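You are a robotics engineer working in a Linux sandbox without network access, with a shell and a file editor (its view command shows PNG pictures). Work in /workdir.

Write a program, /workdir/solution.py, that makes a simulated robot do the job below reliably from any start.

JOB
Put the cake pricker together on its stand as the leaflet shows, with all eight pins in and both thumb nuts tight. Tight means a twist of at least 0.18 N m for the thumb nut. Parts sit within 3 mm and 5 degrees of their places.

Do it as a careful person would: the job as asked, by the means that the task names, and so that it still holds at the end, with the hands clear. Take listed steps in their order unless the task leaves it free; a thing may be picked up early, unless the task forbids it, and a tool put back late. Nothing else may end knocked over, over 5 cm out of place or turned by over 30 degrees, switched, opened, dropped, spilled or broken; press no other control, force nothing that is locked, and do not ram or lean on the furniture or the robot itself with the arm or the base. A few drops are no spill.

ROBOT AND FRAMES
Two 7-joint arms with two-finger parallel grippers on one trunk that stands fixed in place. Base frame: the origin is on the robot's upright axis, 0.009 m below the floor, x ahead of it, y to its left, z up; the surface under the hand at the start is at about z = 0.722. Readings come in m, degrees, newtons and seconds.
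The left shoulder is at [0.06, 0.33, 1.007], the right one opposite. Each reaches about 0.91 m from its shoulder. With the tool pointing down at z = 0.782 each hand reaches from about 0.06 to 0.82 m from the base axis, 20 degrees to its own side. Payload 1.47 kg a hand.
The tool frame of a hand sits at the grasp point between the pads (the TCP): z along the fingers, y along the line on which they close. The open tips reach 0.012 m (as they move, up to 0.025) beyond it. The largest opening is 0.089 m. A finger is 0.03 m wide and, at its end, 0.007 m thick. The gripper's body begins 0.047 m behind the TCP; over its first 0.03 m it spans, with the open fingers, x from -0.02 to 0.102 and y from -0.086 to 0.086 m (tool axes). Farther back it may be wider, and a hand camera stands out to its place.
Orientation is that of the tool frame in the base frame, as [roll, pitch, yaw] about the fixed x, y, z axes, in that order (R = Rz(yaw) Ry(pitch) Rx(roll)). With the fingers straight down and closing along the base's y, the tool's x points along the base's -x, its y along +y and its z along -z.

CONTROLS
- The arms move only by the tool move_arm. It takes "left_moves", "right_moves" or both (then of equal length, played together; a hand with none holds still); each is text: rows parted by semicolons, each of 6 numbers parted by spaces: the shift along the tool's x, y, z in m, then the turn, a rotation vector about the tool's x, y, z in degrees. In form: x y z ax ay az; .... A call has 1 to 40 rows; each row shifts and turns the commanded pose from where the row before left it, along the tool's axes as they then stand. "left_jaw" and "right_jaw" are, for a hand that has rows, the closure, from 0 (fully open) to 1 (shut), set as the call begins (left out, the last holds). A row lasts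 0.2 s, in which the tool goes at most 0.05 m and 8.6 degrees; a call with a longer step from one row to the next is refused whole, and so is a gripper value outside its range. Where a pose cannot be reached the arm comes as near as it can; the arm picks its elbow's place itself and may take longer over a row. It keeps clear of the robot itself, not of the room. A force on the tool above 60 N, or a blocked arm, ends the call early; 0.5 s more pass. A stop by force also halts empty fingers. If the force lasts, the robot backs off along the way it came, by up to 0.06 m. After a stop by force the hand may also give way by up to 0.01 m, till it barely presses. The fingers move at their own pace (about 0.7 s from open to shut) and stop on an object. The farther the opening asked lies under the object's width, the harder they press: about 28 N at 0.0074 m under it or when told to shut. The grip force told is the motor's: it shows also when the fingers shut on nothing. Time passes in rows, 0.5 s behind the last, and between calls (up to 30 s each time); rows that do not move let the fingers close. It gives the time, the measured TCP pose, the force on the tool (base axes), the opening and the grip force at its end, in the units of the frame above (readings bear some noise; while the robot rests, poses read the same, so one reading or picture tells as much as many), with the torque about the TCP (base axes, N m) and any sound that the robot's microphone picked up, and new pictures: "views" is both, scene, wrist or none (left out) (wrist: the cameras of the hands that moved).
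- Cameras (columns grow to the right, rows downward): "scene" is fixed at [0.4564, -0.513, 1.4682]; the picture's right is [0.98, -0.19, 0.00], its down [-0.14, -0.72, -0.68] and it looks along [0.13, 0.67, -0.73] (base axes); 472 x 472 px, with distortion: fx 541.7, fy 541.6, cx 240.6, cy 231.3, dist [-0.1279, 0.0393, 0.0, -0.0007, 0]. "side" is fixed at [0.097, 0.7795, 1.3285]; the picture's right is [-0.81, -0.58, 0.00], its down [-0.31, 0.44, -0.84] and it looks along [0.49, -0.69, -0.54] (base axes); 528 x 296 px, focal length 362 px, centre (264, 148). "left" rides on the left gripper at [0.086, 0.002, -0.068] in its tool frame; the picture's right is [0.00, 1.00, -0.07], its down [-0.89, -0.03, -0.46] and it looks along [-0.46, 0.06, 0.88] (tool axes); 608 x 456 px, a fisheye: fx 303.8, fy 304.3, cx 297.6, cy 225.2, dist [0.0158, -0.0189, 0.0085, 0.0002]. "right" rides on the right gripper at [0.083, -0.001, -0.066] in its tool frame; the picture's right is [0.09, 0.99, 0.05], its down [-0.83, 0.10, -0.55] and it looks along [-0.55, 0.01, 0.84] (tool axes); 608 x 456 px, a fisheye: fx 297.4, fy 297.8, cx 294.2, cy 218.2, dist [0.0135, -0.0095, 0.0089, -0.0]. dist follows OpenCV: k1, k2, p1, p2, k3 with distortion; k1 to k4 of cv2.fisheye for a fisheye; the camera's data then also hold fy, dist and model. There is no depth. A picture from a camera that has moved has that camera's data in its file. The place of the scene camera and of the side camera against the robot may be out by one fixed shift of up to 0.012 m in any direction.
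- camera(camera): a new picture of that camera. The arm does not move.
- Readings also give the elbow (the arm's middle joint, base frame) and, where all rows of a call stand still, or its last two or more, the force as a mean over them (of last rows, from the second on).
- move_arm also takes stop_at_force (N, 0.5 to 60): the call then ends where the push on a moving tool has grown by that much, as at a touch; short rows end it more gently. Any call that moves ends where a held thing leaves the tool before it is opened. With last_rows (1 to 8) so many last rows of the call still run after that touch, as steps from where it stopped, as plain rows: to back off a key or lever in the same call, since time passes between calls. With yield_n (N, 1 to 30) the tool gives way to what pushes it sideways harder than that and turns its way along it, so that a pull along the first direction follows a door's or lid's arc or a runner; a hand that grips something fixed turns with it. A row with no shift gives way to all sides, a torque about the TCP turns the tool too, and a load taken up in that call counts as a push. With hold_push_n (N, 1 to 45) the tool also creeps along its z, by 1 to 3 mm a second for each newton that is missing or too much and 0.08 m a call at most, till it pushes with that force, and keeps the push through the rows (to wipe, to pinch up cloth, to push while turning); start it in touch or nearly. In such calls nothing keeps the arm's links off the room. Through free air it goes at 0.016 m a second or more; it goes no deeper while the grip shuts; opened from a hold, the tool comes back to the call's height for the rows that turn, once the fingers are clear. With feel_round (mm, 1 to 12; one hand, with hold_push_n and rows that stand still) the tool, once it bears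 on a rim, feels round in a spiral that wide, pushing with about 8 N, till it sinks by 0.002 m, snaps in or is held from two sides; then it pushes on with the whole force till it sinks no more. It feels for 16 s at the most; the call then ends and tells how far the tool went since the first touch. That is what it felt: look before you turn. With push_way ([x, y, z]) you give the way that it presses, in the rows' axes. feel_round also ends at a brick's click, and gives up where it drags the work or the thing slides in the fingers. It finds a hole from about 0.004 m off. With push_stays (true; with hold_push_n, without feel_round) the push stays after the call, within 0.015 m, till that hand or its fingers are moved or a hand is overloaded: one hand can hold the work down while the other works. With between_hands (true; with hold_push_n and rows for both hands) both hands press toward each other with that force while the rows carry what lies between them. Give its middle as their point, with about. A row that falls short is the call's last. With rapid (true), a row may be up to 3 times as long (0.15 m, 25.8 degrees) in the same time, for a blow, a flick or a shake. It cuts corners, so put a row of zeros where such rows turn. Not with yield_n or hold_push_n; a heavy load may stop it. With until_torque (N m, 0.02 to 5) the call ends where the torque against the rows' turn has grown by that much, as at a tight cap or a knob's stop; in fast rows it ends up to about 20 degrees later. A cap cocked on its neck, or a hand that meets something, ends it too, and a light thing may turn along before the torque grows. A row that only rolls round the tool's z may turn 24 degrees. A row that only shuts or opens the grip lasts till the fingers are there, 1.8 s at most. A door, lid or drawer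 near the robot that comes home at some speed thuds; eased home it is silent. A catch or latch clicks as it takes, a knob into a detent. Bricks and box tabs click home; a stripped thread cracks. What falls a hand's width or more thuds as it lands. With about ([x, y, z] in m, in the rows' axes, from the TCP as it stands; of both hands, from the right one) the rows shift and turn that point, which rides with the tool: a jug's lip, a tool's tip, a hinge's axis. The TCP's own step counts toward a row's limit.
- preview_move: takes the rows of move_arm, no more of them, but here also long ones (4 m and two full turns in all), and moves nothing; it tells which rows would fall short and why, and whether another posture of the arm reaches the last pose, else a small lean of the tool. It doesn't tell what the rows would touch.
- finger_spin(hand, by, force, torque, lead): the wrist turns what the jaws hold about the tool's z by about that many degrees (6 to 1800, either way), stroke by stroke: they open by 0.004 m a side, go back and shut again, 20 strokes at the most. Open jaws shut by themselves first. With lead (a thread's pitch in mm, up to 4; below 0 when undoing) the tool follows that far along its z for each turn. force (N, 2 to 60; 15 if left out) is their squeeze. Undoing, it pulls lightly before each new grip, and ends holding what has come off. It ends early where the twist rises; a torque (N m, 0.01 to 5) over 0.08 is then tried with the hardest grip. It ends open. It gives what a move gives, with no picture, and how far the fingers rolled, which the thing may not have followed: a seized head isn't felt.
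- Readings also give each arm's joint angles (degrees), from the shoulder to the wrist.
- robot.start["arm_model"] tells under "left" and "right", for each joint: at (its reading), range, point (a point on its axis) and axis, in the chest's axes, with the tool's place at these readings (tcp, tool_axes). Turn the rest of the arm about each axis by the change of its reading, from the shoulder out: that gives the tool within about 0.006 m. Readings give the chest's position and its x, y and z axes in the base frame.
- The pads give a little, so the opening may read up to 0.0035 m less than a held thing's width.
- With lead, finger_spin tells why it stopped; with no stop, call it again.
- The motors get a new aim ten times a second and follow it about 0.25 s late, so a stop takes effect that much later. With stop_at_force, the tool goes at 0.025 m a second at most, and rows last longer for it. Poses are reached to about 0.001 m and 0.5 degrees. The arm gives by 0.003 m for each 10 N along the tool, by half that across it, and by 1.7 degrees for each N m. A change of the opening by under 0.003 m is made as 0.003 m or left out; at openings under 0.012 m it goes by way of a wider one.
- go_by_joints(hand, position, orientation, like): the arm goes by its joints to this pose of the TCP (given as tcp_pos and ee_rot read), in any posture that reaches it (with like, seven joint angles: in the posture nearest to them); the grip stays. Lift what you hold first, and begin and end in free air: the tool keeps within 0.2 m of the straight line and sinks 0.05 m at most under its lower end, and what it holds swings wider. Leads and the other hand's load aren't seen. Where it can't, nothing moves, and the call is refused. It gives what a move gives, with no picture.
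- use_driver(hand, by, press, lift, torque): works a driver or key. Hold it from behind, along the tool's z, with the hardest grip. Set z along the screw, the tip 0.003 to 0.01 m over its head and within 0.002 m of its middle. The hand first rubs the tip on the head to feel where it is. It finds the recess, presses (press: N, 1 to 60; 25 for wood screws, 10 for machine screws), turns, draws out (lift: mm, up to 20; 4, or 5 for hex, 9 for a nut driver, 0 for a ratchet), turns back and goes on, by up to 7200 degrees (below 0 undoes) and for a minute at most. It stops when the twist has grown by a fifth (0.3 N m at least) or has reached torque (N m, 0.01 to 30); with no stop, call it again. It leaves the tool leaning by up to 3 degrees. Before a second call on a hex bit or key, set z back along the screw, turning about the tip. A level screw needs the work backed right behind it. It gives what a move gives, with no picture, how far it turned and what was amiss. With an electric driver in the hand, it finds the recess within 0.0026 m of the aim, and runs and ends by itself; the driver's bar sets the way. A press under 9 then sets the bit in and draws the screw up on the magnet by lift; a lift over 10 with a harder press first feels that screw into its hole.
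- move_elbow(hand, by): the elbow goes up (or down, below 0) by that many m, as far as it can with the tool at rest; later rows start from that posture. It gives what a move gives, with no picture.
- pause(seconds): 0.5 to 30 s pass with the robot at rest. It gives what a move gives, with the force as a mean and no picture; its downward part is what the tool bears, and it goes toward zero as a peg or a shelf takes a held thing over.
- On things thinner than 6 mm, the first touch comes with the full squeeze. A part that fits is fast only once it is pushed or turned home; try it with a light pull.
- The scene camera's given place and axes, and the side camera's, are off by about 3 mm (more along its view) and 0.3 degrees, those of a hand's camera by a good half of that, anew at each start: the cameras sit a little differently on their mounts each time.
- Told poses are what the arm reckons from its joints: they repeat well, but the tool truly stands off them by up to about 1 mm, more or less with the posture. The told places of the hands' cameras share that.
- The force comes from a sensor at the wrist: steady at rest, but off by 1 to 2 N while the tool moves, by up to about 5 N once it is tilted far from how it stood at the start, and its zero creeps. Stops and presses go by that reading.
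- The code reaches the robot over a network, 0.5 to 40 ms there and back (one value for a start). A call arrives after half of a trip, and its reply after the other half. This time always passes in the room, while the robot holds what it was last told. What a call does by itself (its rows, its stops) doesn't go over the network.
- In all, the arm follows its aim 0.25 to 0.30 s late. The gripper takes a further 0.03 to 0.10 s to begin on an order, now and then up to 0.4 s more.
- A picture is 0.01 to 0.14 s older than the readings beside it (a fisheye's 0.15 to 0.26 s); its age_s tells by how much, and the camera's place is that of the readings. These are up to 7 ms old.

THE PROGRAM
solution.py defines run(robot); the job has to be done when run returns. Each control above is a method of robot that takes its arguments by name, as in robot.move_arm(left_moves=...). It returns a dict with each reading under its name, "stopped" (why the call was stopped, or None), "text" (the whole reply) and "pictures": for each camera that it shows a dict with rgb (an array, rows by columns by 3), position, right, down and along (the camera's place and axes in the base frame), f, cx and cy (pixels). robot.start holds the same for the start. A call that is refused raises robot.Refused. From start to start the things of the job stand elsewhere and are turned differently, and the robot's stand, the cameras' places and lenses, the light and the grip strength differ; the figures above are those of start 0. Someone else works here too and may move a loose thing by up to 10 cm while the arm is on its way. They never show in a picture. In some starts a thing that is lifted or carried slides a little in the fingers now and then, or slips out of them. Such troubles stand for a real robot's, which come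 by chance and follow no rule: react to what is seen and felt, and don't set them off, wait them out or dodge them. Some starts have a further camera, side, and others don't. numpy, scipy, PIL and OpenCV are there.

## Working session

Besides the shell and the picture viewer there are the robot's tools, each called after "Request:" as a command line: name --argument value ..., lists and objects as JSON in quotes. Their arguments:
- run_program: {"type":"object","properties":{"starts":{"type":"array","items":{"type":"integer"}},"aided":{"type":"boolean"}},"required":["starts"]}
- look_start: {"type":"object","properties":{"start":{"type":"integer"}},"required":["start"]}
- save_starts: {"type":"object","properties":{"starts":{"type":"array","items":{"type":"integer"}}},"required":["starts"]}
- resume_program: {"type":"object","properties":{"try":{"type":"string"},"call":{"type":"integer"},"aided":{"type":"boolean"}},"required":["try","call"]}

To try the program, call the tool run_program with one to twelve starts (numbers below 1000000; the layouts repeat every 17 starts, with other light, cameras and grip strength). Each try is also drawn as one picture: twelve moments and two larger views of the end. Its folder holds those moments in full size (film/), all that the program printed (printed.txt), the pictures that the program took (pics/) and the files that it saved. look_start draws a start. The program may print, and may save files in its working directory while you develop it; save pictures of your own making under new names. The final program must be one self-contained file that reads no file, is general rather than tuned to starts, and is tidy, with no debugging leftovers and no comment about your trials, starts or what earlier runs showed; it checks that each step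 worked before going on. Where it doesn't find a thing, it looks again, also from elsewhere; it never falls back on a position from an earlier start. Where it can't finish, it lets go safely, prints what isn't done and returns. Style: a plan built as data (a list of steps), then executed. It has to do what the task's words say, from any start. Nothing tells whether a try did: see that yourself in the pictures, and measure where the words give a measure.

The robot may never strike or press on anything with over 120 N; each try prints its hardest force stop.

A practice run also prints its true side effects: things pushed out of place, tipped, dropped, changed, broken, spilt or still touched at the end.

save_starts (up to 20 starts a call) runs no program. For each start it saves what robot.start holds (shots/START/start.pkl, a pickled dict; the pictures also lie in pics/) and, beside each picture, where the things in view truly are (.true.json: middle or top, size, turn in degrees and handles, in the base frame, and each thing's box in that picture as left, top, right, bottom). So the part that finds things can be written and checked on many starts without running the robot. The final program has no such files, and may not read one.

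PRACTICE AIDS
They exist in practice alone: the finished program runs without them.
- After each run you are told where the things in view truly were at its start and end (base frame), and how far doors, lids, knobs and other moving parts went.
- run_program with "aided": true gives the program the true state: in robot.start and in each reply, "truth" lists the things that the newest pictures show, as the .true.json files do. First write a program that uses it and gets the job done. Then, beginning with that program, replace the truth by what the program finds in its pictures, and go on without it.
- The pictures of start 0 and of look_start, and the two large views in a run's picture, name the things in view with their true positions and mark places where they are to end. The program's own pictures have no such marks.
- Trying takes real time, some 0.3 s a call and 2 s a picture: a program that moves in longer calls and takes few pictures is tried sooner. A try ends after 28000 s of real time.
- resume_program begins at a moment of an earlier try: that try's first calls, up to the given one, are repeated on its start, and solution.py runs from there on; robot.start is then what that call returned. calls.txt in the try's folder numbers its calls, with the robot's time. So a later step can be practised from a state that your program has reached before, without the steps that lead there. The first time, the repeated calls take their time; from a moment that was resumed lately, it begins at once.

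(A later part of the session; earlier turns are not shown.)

View /tmp/m.png

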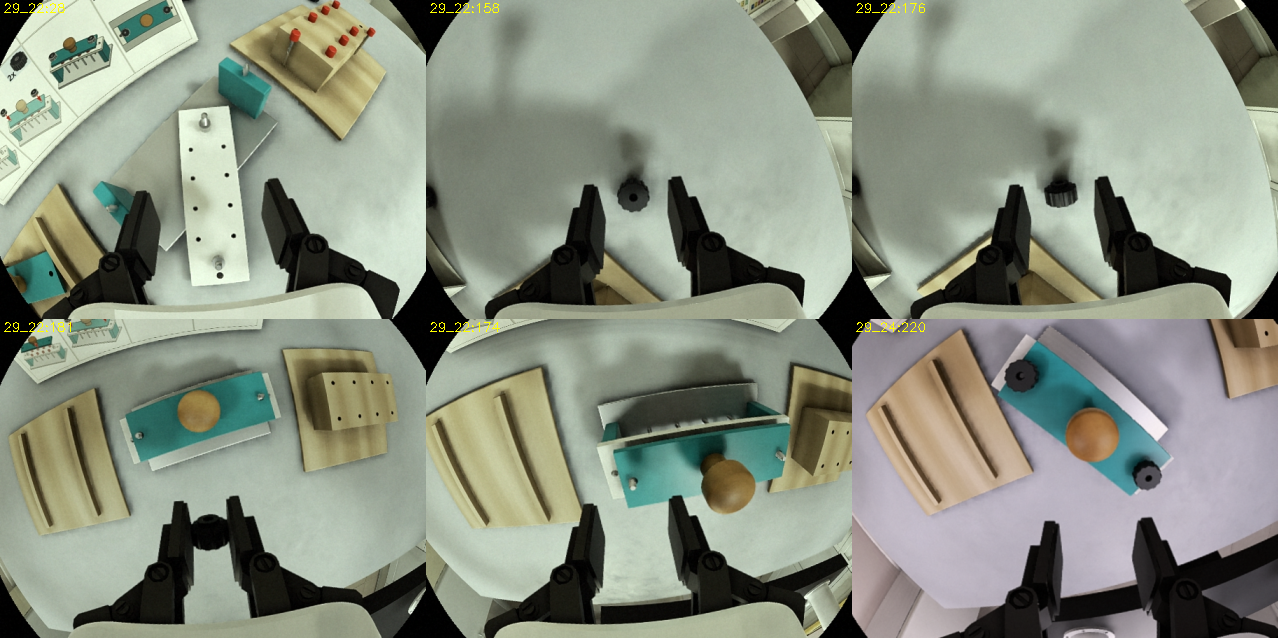

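```bash
cd /workdir; ls runs/029_start18 runs/021_start6 | tr '\n' ' '; grep -rl "turned back" runs 2>/dev/null | head; for r in 017 018 019 020 021; do echo $r; cat runs/${r}_start6/printed.txt | head -20 | cut -c1-160; done; grep -h "by': -170" runs/029_start{18,24,26,27}/trace.txt | sed -E 's/\[0\.[0-9]+, 0\.[0-9]+, (0\.[0-9]+)\]/\1/' | cut -c1-20,90-420; cat dev/x_undo.py
```

```text
runs/021_start6: calls.txt film film.png log.pkl notes.txt pics printed.txt solution.py state15.pkl state16.pkl state17.pkl trace.txt  runs/029_start18: calls.txt film film.png log.pkl notes.txt pics printed.txt solution.py state0.pkl state1.pkl state10.pkl state11.pkl state12.pkl state13.pkl state14.pkl state15.pkl state16.pkl state17.pkl state2.pkl state3.pkl state4.pkl state5.pkl state6.pkl state7.pkl state8.pkl state9.pkl trace.txt 017
gap 0.0005479863034364898 slack [-0.02, -0.01, -0.02, -0.01, -0.01]
[0.05, -0.05, 0.1, 0.0, -0.03]
1.5 30.2 [-0.14, -0.02, -0.11, 0.01] -0.07 2.9 0.0236
1.5 31.7 [-0.1, -0.12, 0.02, -0.01] -0.05 3.0 0.0236
1.5 33.2 [-0.11, -0.06, -0.13, 0.01] -0.07 3.5 0.0236
1.5 34.8 [-0.14, -0.02, 0.01, -0.1] -0.06 3.4 0.0236
1.5 36.3 [-0.15, -0.12, -0.04, 0.03] -0.07 3.2 0.0236
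1.5 37.9 [-0.04, 0.02, -0.04, -0.08] -0.04 3.4 0.0236
1.5 39.2 [-0.08, -0.07, -0.06, -0.04] -0.06 3.3 0.0236
1.5 40.7 [-0.06, -0.01, -0.1, -0.01] -0.04 3.1 0.0236
-3 37.8 [0.06, 0.04, 0.02, 0.0] 0.03 4.1 0.0236
-3 34.8 [0.03, 0.07, 0.12, -0.07] 0.04 3.7 0.0236
-3 32.1 [0.05, 0.08, -0.02, 0.03] 0.04 3.6 0.0236
-3 28.9 [0.11, -0.01, 0.14, -0.03] 0.05 4.4 0.0236
-3 26.1 [0.16, 0.09, 0.0, 0.09] 0.08 2.5 0.0236
-3 23.1 [0.15, 0.18, 0.13, 0.15] 0.15 2.7 0.0236
-3 20.2 [0.17, 0.09, 0.1, 0.1] 0.11 3.2 0.0236
-3 17.0 [0.24, 0.09, 0.1, 0.07] 0.12 3.3 0.0236
-3 14.1 [0.16, 0.13, 0.09, 0.1] 0.12 2.1 0.0239
-3 11.2 [0.21, 0.16, 0.07, 0.17] 0.15 2.4 0.0239
018
gap 0.00031822920988471524 slack [-0.01, -0.01, -0.01, -0.01, -0.02] [('cover', 97.0), ('b nut', 51.0)]
[0.03, -0.04, 0.04, -0.05, -0.02] [('cover', 97.0), ('b nut', 51.0)]
[0.0, 0.05, 0.13, -0.01, 0.05] [('cover', 97.0), ('b nut', 51.0)]
-4 24.9 [0.08, 0.16, 0.15, 0.1, 0.07, 0.07] 0.11 6.1 0.885 0.0236 [('cover', 97.0), ('b nut', 49.0)]
-4 21.0 [0.17, 0.15, 0.09, 0.0, 0.14, 0.08] 0.10 6.4 0.8848 0.0236 [('cover', 97.0), ('b nut', 45.0)]
-4 16.9 [0.15, 0.09, 0.12, 0.2, 0.14, 0.05] 0.13 6.8 0.8847 0.0239 [('cover', 97.0), ('b nut', 41.0)]
-4 12.9 [0.27, 0.15, 0.06, 0.14, 0.16, 0.01] 0.13 5.9 0.8847 0.0239 [('cover', 97.0), ('b nut', 38.0)]
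-4 9.0 [0.2, 0.17, 0.14, 0.06, 0.08, 0.07] 0.12 6.2 0.8843 0.0245 [('cover', 97.0), ('b nut', 36.0)]
-4 5.0 [0.17, 0.17, 0.08, 0.1, 0.14, 0.16] 0.14 5.7 0.884 0.0248 [('cover', 97.0), ('b nut', 36.0)]
-4 1.2 [0.13, 0.08, 0.05, 0.12, 0.12, 0.12] 0.10 4.6 0.8836 0.0248 [('cover', 96.0), ('b nut', 35.0)]
-4 -3.1 [0.22, 0.05, 0.11, 0.12, 0.03, 0.1] 0.10 4.2 0.8834 0.0252 [('cover', 96.0), ('b nut', 34.0)]
-4 -6.9 [0.16, 0.1, 0.11, 0.09, 0.05, 0.08] 0.10 4.7 0.8831 0.0252 [('cover', 96.0), ('b nut', 34.0)]
-4 -10.8 [0.1, 0.11, 0.08, 0.07, 0.07, 0.08] 0.09 4.1 0.8829 0.0256 [('cover', 96.0), ('b nut', 34.0)]
-4 -15.0 [0.08, 0.07, 0.07, 0.07, 0.05, 0.05] 0.07 2.9 0.8824 0.0252 [('cover', 96.0), ('b nut', 34.0)]
-4 -19.2 [0.03, 0.0, 0.03, -0.02, -0.04, -0.06] -0.01 3.6 0.8817 0.0252 [('cover', 96.0), ('b nut', 34.0)]
-4 -23.3 [0.0, 0.02, 0.01, 0.01, 0.0, 0.0] 0.01 3.2 0.8816 0.0248 [('cover', 96.0), ('b nut', 34.0)]
-4 -27.4 [-0.04, -0.01, -0.03, -0.03, -0.05, -0.04] -0.03 3.3 0.8815 0.0245 [('cover', 96.0), ('b nut', 34.0)]
-4 -31.1 [0.05, 0.05, 0.04, 0.04, 0.04, 0.03] 0.04 3.5 0.8816 0.0239 [('cover', 96.0), ('b nut', 34.0)]
-4 -34.8 [0.12, 0.11, 0.12, 0.13, 0.12, 0.13] 0.12 3.8 0.8816 0.0236 [('cover', 96.0), ('b nut', 34.0)]
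4 -31.8 [-0.36, -0.36, -0.35, -0.36, -0.34, -0.32] -0.35 3.4 0.8816 0.0236 [('cover', 97.0), ('b nut', 35.0)]
019
5 0 0 Tz 0.068 sd [0.09 0.02 0.03] F [ 0.1  0.  -0.1] z 0.8898 w 0.0236 [97.0, 51.0]
2 0 0 Tz 0.021 sd [0.11 0.04 0.03] F [ 0.   0.4 -0.1] z 0.8873 w 0.0236 [97.0, 51.0]
0 0 0 Tz 0.026 sd [0.12 0.04 0.03] F [ 0.2 -0.2  0.1] z 0.8849 w 0.0236 [97.0, 51.0]
-1.5 0 0 Tz 0.005 sd [0.11 0.04 0.03] F [-0.1  0.1  0.5] z 0.8831 w 0.0236 [97.0, 51.0]
-2.5 0 0 Tz 0.008 sd [0.1  0.04 0.02] F [0.7 0.3 0.2] z 0.8822 w 0.0236 [97.0, 51.0]
-3.5 0 0 Tz -0.022 sd [0.15 0.02 0.04] F [-0.5 -0.5  2.5] z 0.8817 w 0.0236 [97.0, 51.0]
0 5 0 Tz 0.005 sd [0.1  0.05 0.03] F [ 0.7  0.2 -0.2] z 0.8845 w 0.0236 [97.0, 51.0]
0 -5 0 Tz 0.003 sd [0.07 0.04 0.03] F [-0.7 -0.4  0.9] z 0.8847 w 0.0236 [97.0, 51.0]
0 0 0.02 Tz 0.026 sd [0.08 0.02 0.04] F [-0.4 -0.3  0. ] z 0.8849 w 0.0236 [97.0, 51.0]
The cake pricker is put together.
020
-60 0.5 -60.0 1  88.8 0.885 {'ver': 97.0, 'nut': 111.0}
90 0.05 31.0 2 the twist at the wrist rose to the torqu 16.0 0.8844 {'ver': 97.0, 'nut': 70.0}
90 0.1 2.0 2 the twist at the wrist rose to the torqu 22.9 0.8846 {'ver': 97.0, 'nut': 57.0}
90 0.15 1.0 2 the twist at the wrist rose to the torqu 27.3 0.8847 {'ver': 97.0, 'nut': 49.0}
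90 0.2 1.0 2 the twist at the wrist rose to the torqu 25.0 0.8848 {'ver': 97.0, 'nut': 47.0}
90 0.25 2.0 2 the twist at the wrist rose to the torqu 21.3 0.8843 {'ver': 97.0, 'nut': 44.0}
90 0.3 10.0 2 the twist at the wrist rose to the torqu 16.5 0.8839 {'ver': 93.0, 'nut': 39.0}
90 0.35 17.0 2 the twist at the wrist rose to the torqu 5.2 0.8841 {'ver': 88.0, 'nut': 28.0}
90 0.4 90.0 3  -69.4 0.8853 {'ver': 63.0, 'nut': 1.0}
-20 0.1 -1.0 2 the twist at the wrist rose to the torqu 29.1 0.8839 {'ver': 67.0, 'nut': 8.0}
-20 0.15 -1.0 2 the twist at the wrist rose to the torqu 32.6 0.8841 {'ver': 67.0, 'nut': 12.0}
-20 0.2 -20.0 2  66.5 0.884 {'ver': 70.0, 'nut': 45.0}
-20 0.25 -20.0 1  48.7 0.8845 {'ver': 70.0, 'nut': 66.0}
-20 0.3 -20.0 1  48.7 0.8843 {'ver': 70.0, 'nut': 85.0}
-20 0.35 -20.0 1  48.5 0.8846 {'ver': 70.0, 'nut': 105.0}
The cake pricker is put together.
021
{'ver': 97.0, 'nut': -159.0}
-120 0.5 -120.0 2  99.6 0.886 {'ver': 97.0, 'nut': -58.0}
{'ver': 97.0, 'nut': 52.0}
-120 0.5 -120.0 2  148.8 0.8851 {'ver': 97.0, 'nut': 172.0}
The cake pricker is put together.
269 finger_spin {'ha3.5 0.8065 [-179.8, 0.0, 159.8] [-0.3, 0.5, -0.5] [-0.07, -0.05, 0.0] 0.0373 0.1 [32, 38, -27, 96, 21, 51, 156]  ['fingers rolled: -170.0', 'strokes: 2']
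278 finger_spin {'ha3.8 0.8066 [-180.0, 0.2, 148.2] [-0.3, 0.7, -0.9] [-0.09, -0.05, -0.01] 0.038 0.0 [49, 44, -34, 89, 28, 56, 154]  ['fingers rolled: -170.0', 'strokes: 2']
243 finger_spin {'ha7.2 0.8186 [179.9, 0.2, 29.6] [-0.8, 0.6, 0.0] [-0.09, -0.12, -0.03] 0.0385 0.1 [15, 14, 5, 127, -2, 40, 51]  ['fingers rolled: -170.0', 'strokes: 3']
252 finger_spin {'ha6.0 0.8177 [-179.9, -0.1, 152.0] [-0.5, 0.9, -0.1] [-0.13, -0.09, -0.02] 0.0359 0.1 [42, 40, -31, 92, 23, 55, 156]  ['fingers rolled: -170.0', 'strokes: 2']
481 finger_spin {'ha24.5 0.9029 [179.8, 0.0, 31.1] [1.1, -0.7, -0.2] [0.12, 0.16, 0.0] 0.0375 0.1 [19, 56, -1, 42, 1, 81, 50]  ['fingers rolled: -170.0', 'strokes: 3']
490 finger_spin {'ha55.3 0.9027 [180.0, 0.0, 142.5] [1.2, -0.5, 0.0] [0.09, 0.19, 0.0] 0.0381 0.0 [44, 31, -20, 88, 12, 64, 163]  ['fingers rolled: -170.0', 'strokes: 2']
361 finger_spin {'ha18.3 0.8201 [-179.9, 0.2, 159.9] [-0.1, 0.3, 0.0] [-0.03, -0.02, 0.01] 0.0375 0.1 [30, 39, -24, 90, 19, 54, 159]  ['fingers rolled: -170.0', 'strokes: 2']
370 finger_spin {'ha48.1 0.8192 [179.8, 0.1, 147.7] [0.0, 0.3, -0.1] [-0.04, -0.01, 0.0] 0.038 0.1 [44, 44, -29, 85, 23, 58, 157]  ['fingers rolled: -170.0', 'strokes: 2']


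def _tighten(self, number):
    hand, gap = self.reach_nut(number)
    y = self.stud(number)[1]
    def yaws():
        t = hand.robot.camera(camera='scene').get('truth') or []
        t += hand.robot.camera(camera=hand.side).get('truth') or []
        return {q['name'][-3:]: q['yaw'] for q in t if 'cover' in q['name'] or 'nut' in q['name'] and abs(q['centre'][1] - y) < 0.03}
    base = hand.aim
    def spin(by, torque):
        r = hand.call("finger_spin", hand=hand.side, by=by, force=15, torque=torque, lead=0.8 * np.sign(by))
        print(by, torque, r.get('fingers rolled'), r.get('strokes'), (r['stopped'] or '')[:40], hand.reading('ee_rot')[2], hand.pose.place[2], yaws())
        hand.aim = hand.pose
        hand.move(base)
    print(yaws())
    for t in TORQUES[number]:
        spin(90, t)
    spin(-120, 0.5)
    hand.release()
Job.tighten = _tighten
TORQUES = ((), ())
```

```bash
cd /workdir; wc -l src/*.py; cat src/00_head.py src/10_parts.py src/20_view.py
```

```text
  130 src/00_head.py
   44 src/10_parts.py
  313 src/20_view.py
  203 src/30_find.py
  214 src/40_hand.py
  202 src/50_job.py
  414 src/60_steps.py
   46 src/70_plan.py
 1566 total
"""Assemble the cake pricker on its stand: plate, eight pins, cover and two thumb nuts.

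The parts are found with the hand cameras by fitting their known proportions to the pictures.
The job is a list of steps (see make_plan); each step is checked before the next begins.
"""
import itertools
from collections import namedtuple
from functools import cache, cached_property, partial

import cv2
import numpy as np
from scipy import ndimage
from scipy.optimize import linear_sum_assignment
from scipy.spatial.transform import Rotation

MM = 0.001
UP = np.array([0.0, 0.0, 1.0])
FLAT = np.array([1.0, 1.0, 0.0])


class Setback(Exception):
    """A step did not go as expected; it may be tried again after a new look."""


# ---------------------------------------------------------------- geometry

def norm(v):
    return np.linalg.norm(v, axis=-1)


def unit(v):
    v = np.asarray(v, float)
    return v / (norm(v)[..., None] + 1e-12)


def wrap(angle, period=360.0):
    return (angle + period / 2) % period - period / 2


def bearing(v):
    return np.degrees(np.arctan2(v[1], v[0]))


def toward(heading):
    return np.array([np.cos(np.radians(heading)), np.sin(np.radians(heading)), 0.0])


def turn(axis, angle):
    return Rotation.from_rotvec(unit(axis) * angle, degrees=True).as_matrix()


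def turn_vector(matrix):
    return Rotation.from_matrix(matrix).as_rotvec(degrees=True)


def angle_between(a, b):
    return np.degrees(np.arccos(np.clip((unit(a) * unit(b)).sum(-1), -1, 1)))


class Pose:
    """Place and axes of a tool or part, and the part's size against its nominal one."""

    def __init__(self, place, axes=None, size=(1.0, 1.0, 1.0)):
        self.place = np.array(place, float)
        self.axes = np.eye(3) if axes is None else np.array(axes, float)
        self.size = np.array(size, float)

    def at(self, points):
        return self.place + (np.asarray(points, float) * self.size) @ self.axes.T

    def local(self, points):
        return (np.asarray(points, float) - self.place) @ self.axes / self.size

    def shifted(self, by):
        return Pose(self.place + by, self.axes, self.size)

    def raised(self, by):
        return self.shifted(UP * by)

    def turned(self, rotation, about=None):
        about = self.place if about is None else about
        return Pose(about + rotation @ (self.place - about), rotation @ self.axes, self.size)

    def carried(self, old, new):
        """Where this pose goes when it is fixed to a frame that moves from old to new."""
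        return self.turned(new.axes @ old.axes.T, old.place).shifted(new.place - old.place)

    @property
    def heading(self):
        return bearing(self.axes[:, 0])

    @property
    def tilt(self):
        return angle_between(self.axes[:, 2], UP)


ORIGIN = Pose((0, 0, 0))


def box(xs, ys, zs):
    return np.array(list(itertools.product(xs, ys, zs)), float) * MM


def cylinder(radius, zs):
    return np.array([radius * toward(a) + z * UP for z in zs for a in range(0, 360, 15)]) * MM


def clearance(points, obstacles):
    """The least distance from points to obstacles, each a pose and a box; negative inside one."""
    least = np.inf
    for pose, corners in obstacles:
        local = pose.local(points)
        outside = np.maximum(corners.min(0) - local, local - corners.max(0))
        least = min(least, (norm(np.maximum(outside, 0)) + np.minimum(outside.max(1), 0)).min())
    return least


def cheapest(options):
    """The option, a tuple that begins with its cost, that costs least."""
    return min(options, key=lambda option: option[0])


def search_pattern(pitch, length, breadth):
    """Level offsets on a honeycomb within an ellipse of these half axes (mm), likeliest first."""
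    grid = np.array([(i + j % 2 / 2, j * 0.87, 0) for i in range(-9, 10) for j in range(-9, 10)]) * pitch
    spread = np.hypot(grid[:, 0] / length, grid[:, 1] / breadth)
    order = np.argsort(spread, kind="stable")
    return grid[order][spread[order] <= 1] * MM


# ---------------------------------------------------------------- the parts' proportions
# Figures are nominal millimetres; the true width and height scales are measured in each run.

Shape = namedtuple("Shape", "colour solids screens roughness", defaults=((), 0.0))

STAND_TOP = 58 * MM
STAND = Shape("teal", [box((side * 77, side * 89), (-27.7, 27.7), (-51.6, -0.3)) for side in (-1, 1)])
DOWEL_HEIGHT = 13 * MM

PLATE_THICKNESS = 8 * MM
PLATE_WIDTH = 56 * MM
PLATE = Shape("white", [box((-92, 92), (-28, 28), (-8, 0))])
PIN_HOLES = box((45, 15, -15, -45), (-17, 17), (0,))
BACK_ROW, FRONT_ROW = (0, 2, 4, 6), (1, 3, 5, 7)
DOWEL_HOLES = box((83, -83), (0,), (0,))
STUDS = box((68, -68), (0,), (0,))
STUD_HEIGHT = 25 * MM

HEAD_WIDTH = 11 * MM
HEAD_HEIGHT = 10 * MM
SHAFT_LENGTH = 48 * MM
LYING_SLOPE = -4.8
HEAD = Shape("red", [cylinder(5.4, (-4.75, 4.75))])
BLOCK_HOLES = box((-60, -20, 20, 60), (-25, 25), (0,))

COVER_THICKNESS = 5 * MM
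KNOB_WIDTH = 38 * MM
KNOB = np.vstack([cylinder(21, (17, 38)), cylinder(14, (0, 44))])
COVER = Shape("teal", [box((-78, 78), (-27.9, 27.9), (-5.2, 0))], screens=[KNOB])

NUT_WIDTH = 25 * MM
NUT_HEIGHT = 15 * MM
NUT = Shape("dark", [cylinder(12.6, (-11.3, -0.3))], roughness=0.6 * MM)

# Heights of the upper faces of the mounted parts above the top of the stand.
PLATE_LEVEL = PLATE_THICKNESS
COVER_LEVEL = PLATE_LEVEL + HEAD_HEIGHT + COVER_THICKNESS

# Room that the stand takes up with the plate and pins on it, and that the cover and nuts add, from its top.
ASSEMBLY = [box((-94, 94), (-50, 50), (-90, -52)), box((-92, 92), (-28, 28), (-90, 9)),
            box((-51, 51), (-23, 23), (0, 19)), box((61, 86), (-7, 7), (0, 33)), box((-86, -61), (-7, 7), (0, 33))]
COVERING = [box((-81, 81), (-28, 28), (0, 23)), box((-81, 81), (-13, 13), (0, 45)), box((-19, 19), (-19, 19), (0, 65))]


# ---------------------------------------------------------------- pictures

def tip_reach(width):
    """How far the finger tips stand beyond the TCP at this opening."""
    return np.interp(width / MM, (0, 11, 27, 40, 55, 70, 80, 89),
                     (25.0, 25.4, 25.3, 24.3, 22.3, 18.9, 15.8, 12.5)) * MM


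def sample(image, px):
    """Values of an image at fractional pixels (an array whose last axis is column, row)."""
    if image.ndim == 3:
        return np.stack([sample(image[..., i], px) for i in range(image.shape[2])], -1)
    return ndimage.map_coordinates(image, [px[..., 1], px[..., 0]], order=1, mode="nearest")


def disc(diameter):
    side = int(diameter) | 1
    return cv2.getStructuringElement(cv2.MORPH_ELLIPSE, (side, side))


class View:
    """One fisheye picture of a hand camera, with the hand's pose and opening at that moment."""

    def __init__(self, picture, tool, width):
        self.rgb = np.asarray(picture["rgb"], np.float32)
        self.picture, self.tool, self.width = picture, tool, width
        self.place = np.array(picture["position"], float)
        left, _, right = np.linalg.svd(np.array([picture[k] for k in ("right", "down", "along")], float).T)
        self.axes = left @ right
        self.focal = np.array([picture["f"], picture.get("fy", picture["f"])], float)
        self.centre = np.array([picture["cx"], picture["cy"]], float)
        self.lens = np.append(np.array(picture["dist"], float)[3::-1], 1.0)

    def corrected(self, mount, gains):
        """The same view with the camera's mount error and colour cast taken out."""
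        view = View(self.picture, self.tool, self.width)
        view.place = view.place + self.tool.axes @ mount
        view.rgb = np.minimum(view.rgb * gains, 255 * gains.min())
        return view

    def project(self, points):
        q = (np.asarray(points, float) - self.place) @ self.axes
        across = norm(q[..., :2]) + 1e-12
        angle = np.arctan2(across, q[..., 2])
        spread = angle * np.polyval(self.lens, np.minimum(angle, 1.4) ** 2) / across
        return q[..., :2] * spread[..., None] * self.focal + self.centre

    def rays(self, px):
        m = (np.asarray(px, float) - self.centre) / self.focal
        angle = bent = norm(m) + 1e-12
        for _ in range(6):
            angle = bent / np.polyval(self.lens, angle ** 2)
        local = np.concatenate([m * (np.sin(angle) / bent)[..., None], np.cos(angle)[..., None]], -1)
        return local @ self.axes.T

    def on_plane(self, px, point, normal=UP):
        rays = self.rays(px)
        return self.place + rays * (((point - self.place) @ normal) / (rays @ normal))[..., None]

    def pixel_size(self, point):
        return norm(point - self.place) / self.focal[0]

    def outline(self, corners):
        """Indices of the corners of a convex solid that make up its silhouette."""
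        q = (corners - self.place) @ self.axes
        flat = (q[:, :2] / np.maximum(q[:, 2:], 0.1 * norm(q)[:, None]) * 1000).astype(np.float32)
        return cv2.convexHull(flat, returnPoints=False).ravel()

    def paint(self, mask, corners, value):
        ring = corners[self.outline(corners)]
        dense = np.linspace(ring, np.roll(ring, -1, 0), 6, endpoint=False, axis=1).reshape(-1, 3)
        cv2.fillPoly(mask, [np.round(self.project(dense)).astype(np.int32)], value)

    @cached_property
    def free(self):
        """Mask of the pixels that show the room, not the gripper or the lens's dark rim."""
        mask = np.zeros(self.rgb.shape[:2], np.uint8)
        cv2.circle(mask, tuple(int(c) for c in self.centre), int(self.focal[0] * 0.99), 1, -1)
        mask[[0, 1, -2, -1]] = 0
        mask[:, [0, 1, -2, -1]] = 0
        gap, tip = self.width / 2 / MM - 0.8, tip_reach(self.width) / MM
        for side in (-1, 1):
            for outer, back, front in ((8.5, 14, 0.5), (15, 45, 11), (65, 60, 33)):
                part = box((-15, 16), (side * gap, side * (gap + outer)), (tip - back, tip - front))
                self.paint(mask, self.tool.at(part), 0)
        self.paint(mask, self.tool.at(box((-20, 24), (-70, 70), (-70, -42))), 0)
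        return mask

    def hide(self, corners):
        """Leave out what lies behind a solid, such as a part in the hand."""
        self.paint(self.free, corners, 0)

    def is_free(self, px, screens=()):
        mask = self.free.copy() if screens else self.free
        for corners in screens:
            self.paint(mask, corners, 0)
        return sample(mask, np.round(np.atleast_2d(px))) > 0

    def sees(self, points):
        return self.is_free(self.project(points))

    @cached_property
    def smooth(self):
        return cv2.GaussianBlur(self.rgb, (0, 0), 0.7)

    @cached_property
    def grey(self):
        return self.smooth.mean(2)

    # The colour maps are positive where a pixel has that colour.
    @cached_property
    def red(self):
        r, g, b = cv2.split(self.smooth)
        return np.minimum(r - 2 * g + b, 1.5 * (r - b)) / (np.minimum(r + g + b, 220) + 30) - 0.19

    @cached_property
    def teal(self):
        r, g, b = cv2.split(self.smooth)
        return np.minimum(g - r, 1.5 * (b - r)) / (np.minimum(g + r, 140) + 20) - 0.17

    @cached_property
    def dark(self):
        value = 1.5 * self.smooth.max(2) - 0.5 * self.smooth.min(2)
        level = np.median(self.grey[self.free > 0])
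        around = cv2.morphologyEx(self.smooth.max(2), cv2.MORPH_CLOSE, np.ones((111, 111), np.uint8))
        return 0.4 * np.log((0.21 * (level + around) + 20) / (value + 20))

    def blobs(self, colour, least=12, level=0.0):
        """Centre pixels of the patches of one colour, and the angles that their radii subtend."""
        mask = ((getattr(self, colour) > level) & (self.free > 0)).astype(np.uint8)
        mask = cv2.morphologyEx(mask, cv2.MORPH_OPEN, disc(3))
        _, _, stats, centres = cv2.connectedComponentsWithStats(mask)
        keep = stats[1:, cv2.CC_STAT_AREA] >= least
        px, area = centres[1:][keep], stats[1:, cv2.CC_STAT_AREA][keep]
        area = area * np.sinc(norm((px - self.centre) / self.focal) / np.pi)
        return px, np.sqrt(area / np.pi) / self.focal[0]

    def spots(self, diameter):
        """Centre pixels of small round dark spots of about this diameter, and the colour round them."""
        ground = cv2.morphologyEx(self.grey, cv2.MORPH_CLOSE, disc(2 * diameter + 4))
        depth = (ground - self.grey) / (ground + 10) * self.free
        peak = cv2.dilate(depth, disc(diameter + 4))
        weight = np.clip((depth / (peak + 1e-6) - 0.3) / 0.3, 0, 1) * (peak > 0.2) * (depth > 0.08)
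        labels, count = ndimage.label(weight > 0)
        index = np.arange(1, count + 1)
        area = ndimage.sum(weight, labels, index) / (np.pi / 4 * (diameter ** 2 + 4))
        index = index[(area > 0.2) & (area < 4)]
        if not len(index):
            return np.zeros((0, 2)), np.zeros((0, 3))
        px = np.array(ndimage.center_of_mass(weight, labels, index))[:, ::-1]
        ring = px[:, None] + np.array([toward(a)[:2] for a in range(0, 360, 30)]) * (diameter + 1.5)
        darkest = np.percentile(sample(self.grey, ring), 20, axis=1)
        keep = sample(self.grey, px) < 0.85 * darkest
        return px[keep], np.median(sample(self.smooth, ring), axis=1)[keep]

    def sharpen_edges(self, px, normals, span=3.0):
        """Move edge pixels along their normals to where the colour is halfway between both sides."""
        steps = np.arange(-span, span + 0.01, 0.25)
        profile = sample(self.rgb, px[:, None] + normals[:, None] * steps[:, None])
        inner, outer = profile[:, :3].mean(1), profile[:, -3:].mean(1)
        contrast = norm(inner - outer)
        share = np.einsum("nsc,nc->ns", profile - outer[:, None], inner - outer) / (contrast[:, None] ** 2 + 1)
        shift = np.clip(2 * share - 0.5, 0, 1).sum(1) * 0.25 - span - 0.125
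        return px + normals * np.where(contrast > 12, shift, 0)[:, None], contrast

    def find_edges(self, colour, px, normals, reach):
        """The pixel along each outward normal, within reach, at which the colour ends most clearly."""
        steps = np.arange(-reach - 2, reach + 2.01, 0.5)
        level = sample(getattr(self, colour), px[:, None] + normals[:, None] * steps[:, None])
        ends = (level[:, :-8] > -0.08) * np.where(level[:, 8:] < 0.04, 1.0, 0.5 * (colour == "dark"))
        fall = (level[:, 2:-6] - level[:, 6:-2]) * ends * (1 - 0.4 * np.abs(steps[4:-4]) / reach)
        edges = px + normals * steps[4:-4][fall.argmax(1)][:, None]
        found = (fall.max(1) > 0.04) & self.is_free(edges + 2 * normals)
        return self.sharpen_edges(edges, normals)[0], found


# ---------------------------------------------------------------- fitting parts to pictures

Sighting = namedtuple("Sighting", "view points px normals")


def freedom(xy=0.05, z=0.0, tilt=0.0, yaw=0.0, wide=0.0, tall=0.0):
    """How far a fit may move a pose: metres, degrees and shares of its size; zero holds it."""
    return np.array([xy, xy, z, tilt, tilt, yaw, wide, tall])


def nudged(pose, by):
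    rotation = Rotation.from_rotvec(by[3:6], degrees=True).as_matrix()
    return Pose(pose.place + by[:3], rotation @ pose.axes, pose.size + by[[6, 6, 7]])


def misfit(pose, sightings):
    return np.concatenate([((s.view.project(pose.at(s.points)) - s.px) * s.normals).sum(1) for s in sightings])


def adjust(guess, sightings, free, slack=1.0, begin=None):
    """Robust least squares of a pose; slack is the misfit (pixels) from which a sighting counts less."""
    ways = np.diag(free)[free > 0]
    x = np.zeros(len(ways)) if begin is None else begin
    for step in range(7):
        error = misfit(nudged(guess, x @ ways), sightings)
        slope = np.array([misfit(nudged(guess, x @ ways + 1e-4 * w), sightings) - error for w in ways]) / 1e-4
        weight = 2 / (1 + (error / (slack * max(1, 4 - step))) ** 2) ** 2 / max(1.0, slack) ** 2
        x = x - np.linalg.solve((slope * weight) @ slope.T + np.eye(len(x)), (slope * weight) @ error + x)
    return nudged(guess, x @ ways), x


def silhouette(view, shape, pose):
    """Points of a shape that lie on its outline in a view, with their pixels and outward normals."""
    parts = []
    for solid in shape.solids:
        ring = solid[view.outline(pose.at(solid))]
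        ring = np.vstack([ring, ring[:1]])
        length = np.append(0, np.cumsum(norm(np.diff(view.project(pose.at(ring)), axis=0))))
        count = int(np.clip(length[-1] / 3, 24, 120))
        along = (np.arange(count) + 0.5) * length[-1] / count
        points, ahead = (np.stack([np.interp(along + d, length, c) for c in ring.T], -1) for d in (0, 0.05))
        px = view.project(pose.at(points))
        normals = unit((view.project(pose.at(ahead)) - px)[:, ::-1] * (1, -1))
        outward = np.sign(((px - px.mean(0)) * normals).sum())
        parts.append((points, px, normals * outward))
    points, px, normals = (np.vstack(p) for p in zip(*parts))
    shown = view.is_free(px, [pose.at(screen) for screen in shape.screens]) & view.is_free(px + 2 * normals)
    return points[shown], px[shown], normals[shown]


def fit_outline(shape, guess, views, free, doubt=6 * MM):
    """Fit a shape's outline to the views; gives the pose and the share of the outline that agrees."""
    pose, x, agreed = guess, None, 0.0
    for share in (1, 1, 0.5, 0.25, 0.1):
        sightings, shown, finest = [], 0, np.inf
        for view in views:
            points, px, normals = silhouette(view, shape, pose)
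            if len(points):
                finest = min(finest, view.pixel_size(pose.place))
                reach = max(3.0, (share * doubt + 2 * shape.roughness) / view.pixel_size(pose.place))
                edges, found = view.find_edges(shape.colour, px, normals, reach)
                found &= view.is_free(edges, [pose.at(screen) for screen in shape.screens])
                sightings.append(Sighting(view, points[found], edges[found], normals[found]))
                shown += len(points)
        if sum(len(s.px) for s in sightings) < 8:
            return guess, 0.0
        rough = shape.roughness / finest
        pose, x = adjust(guess, sightings, free, max(1.2, 0.4 * share * doubt / finest) + 2 * rough, x)
        agreed = (np.abs(misfit(pose, sightings)) < 1.5 + rough).sum() / shown
    return pose, agreed


def point_sighting(view, points, px):
    normals = np.tile(np.eye(2), (len(px), 1))
    return Sighting(view, np.repeat(points, 2, 0), np.repeat(px, 2, 0), normals)


def pair_up(expected, seen, limit):
    """Indices of the expected and the seen points that are each other's nearest within a limit."""
    if not len(seen) or not len(expected):
        return np.zeros(0, int), np.zeros(0, int)
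    distance = norm(expected[:, None] - seen[None])
    nearest = distance.argmin(1)
    mutual = distance.argmin(0)[nearest] == np.arange(len(expected))
    index = np.flatnonzero((distance.min(1) < limit) & mutual)
    return index, nearest[index]


def finger_edges(width):
    """Points on the edges that the open fingers show to their camera, with the edges' directions."""
    points, ways = [], []
    for side in (-1, 1):
        y = width / 2 / MM - 0.3
        for start, end, count in (((-13.4, y, -18.3), (-13.4, y, 4.7), 10), ((-8.4, y, 9.7), (11.6, y, 9.7), 8),
                                  ((16.6, y + 3, 8.8), (16.6, y + 5, 8.8), 4),
                                  ((16.6, y + 6.95, 5.8), (16.6, y + 6.95, -1.2), 5)):
            line = np.linspace(start, end, count) * (1, side, 1) * MM
            points.append(line)
            ways.append(np.tile(side * unit(line[-1] - line[0]), (count, 1)))
    return np.vstack(points), np.vstack(ways)


def mount_error(views):
    """How far a hand camera truly sits from its told place (tool axes), judged by the open fingers."""
    grid = box(*[np.arange(-8, 8.1, 0.8)] * 3)
    score, lines = 0, []
    for view in views:
        points, ways = finger_edges(view.width)
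        px = view.project(view.tool.at(points))
        normals = unit((view.project(view.tool.at(points + 0.1 * MM * ways)) - px)[:, ::-1] * (1, -1))
        trial = view.project(view.tool.at(points - grid[:, None]))
        level = np.log(view.smooth.max(2) + 15)
        rise = sample(level, trial + 1.5 * normals) - sample(level, trial - 1.5 * normals)
        score = score + np.clip(rise, -0.3, 0.9).mean(1)
        lines.append((view, points, normals))
    rough, errors = grid[score.argmax()], []
    for view, points, normals in lines:
        guess = Pose(view.tool.at(-rough), view.tool.axes)
        edges, contrast = view.sharpen_edges(view.project(guess.at(points)), normals, 4.0)
        clear = contrast > 40
        seen = Sighting(view, points[clear], edges[clear], normals[clear])
        errors.append(-view.tool.local(adjust(guess, [seen], freedom(0.003, 0.003))[0].place))
    return np.median(errors, axis=0)


def colour_gains(views):
    """Gains that make the commonest colour of the views, the table's, grey."""
    pixels = np.vstack([view.smooth[view.free > 0][::7] for view in views])
    pixels = pixels[(pixels.min(1) > 30) & (pixels.max(1) < 250)]
    tint = pixels / pixels.mean(1, keepdims=True)
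    common = np.median(tint, axis=0)
    for radius in (0.12, 0.08, 0.06):
        near = norm(tint - common) < radius
        common = tint[near].mean(0) if near.any() else common
    return (1 / common).astype(np.float32)
```

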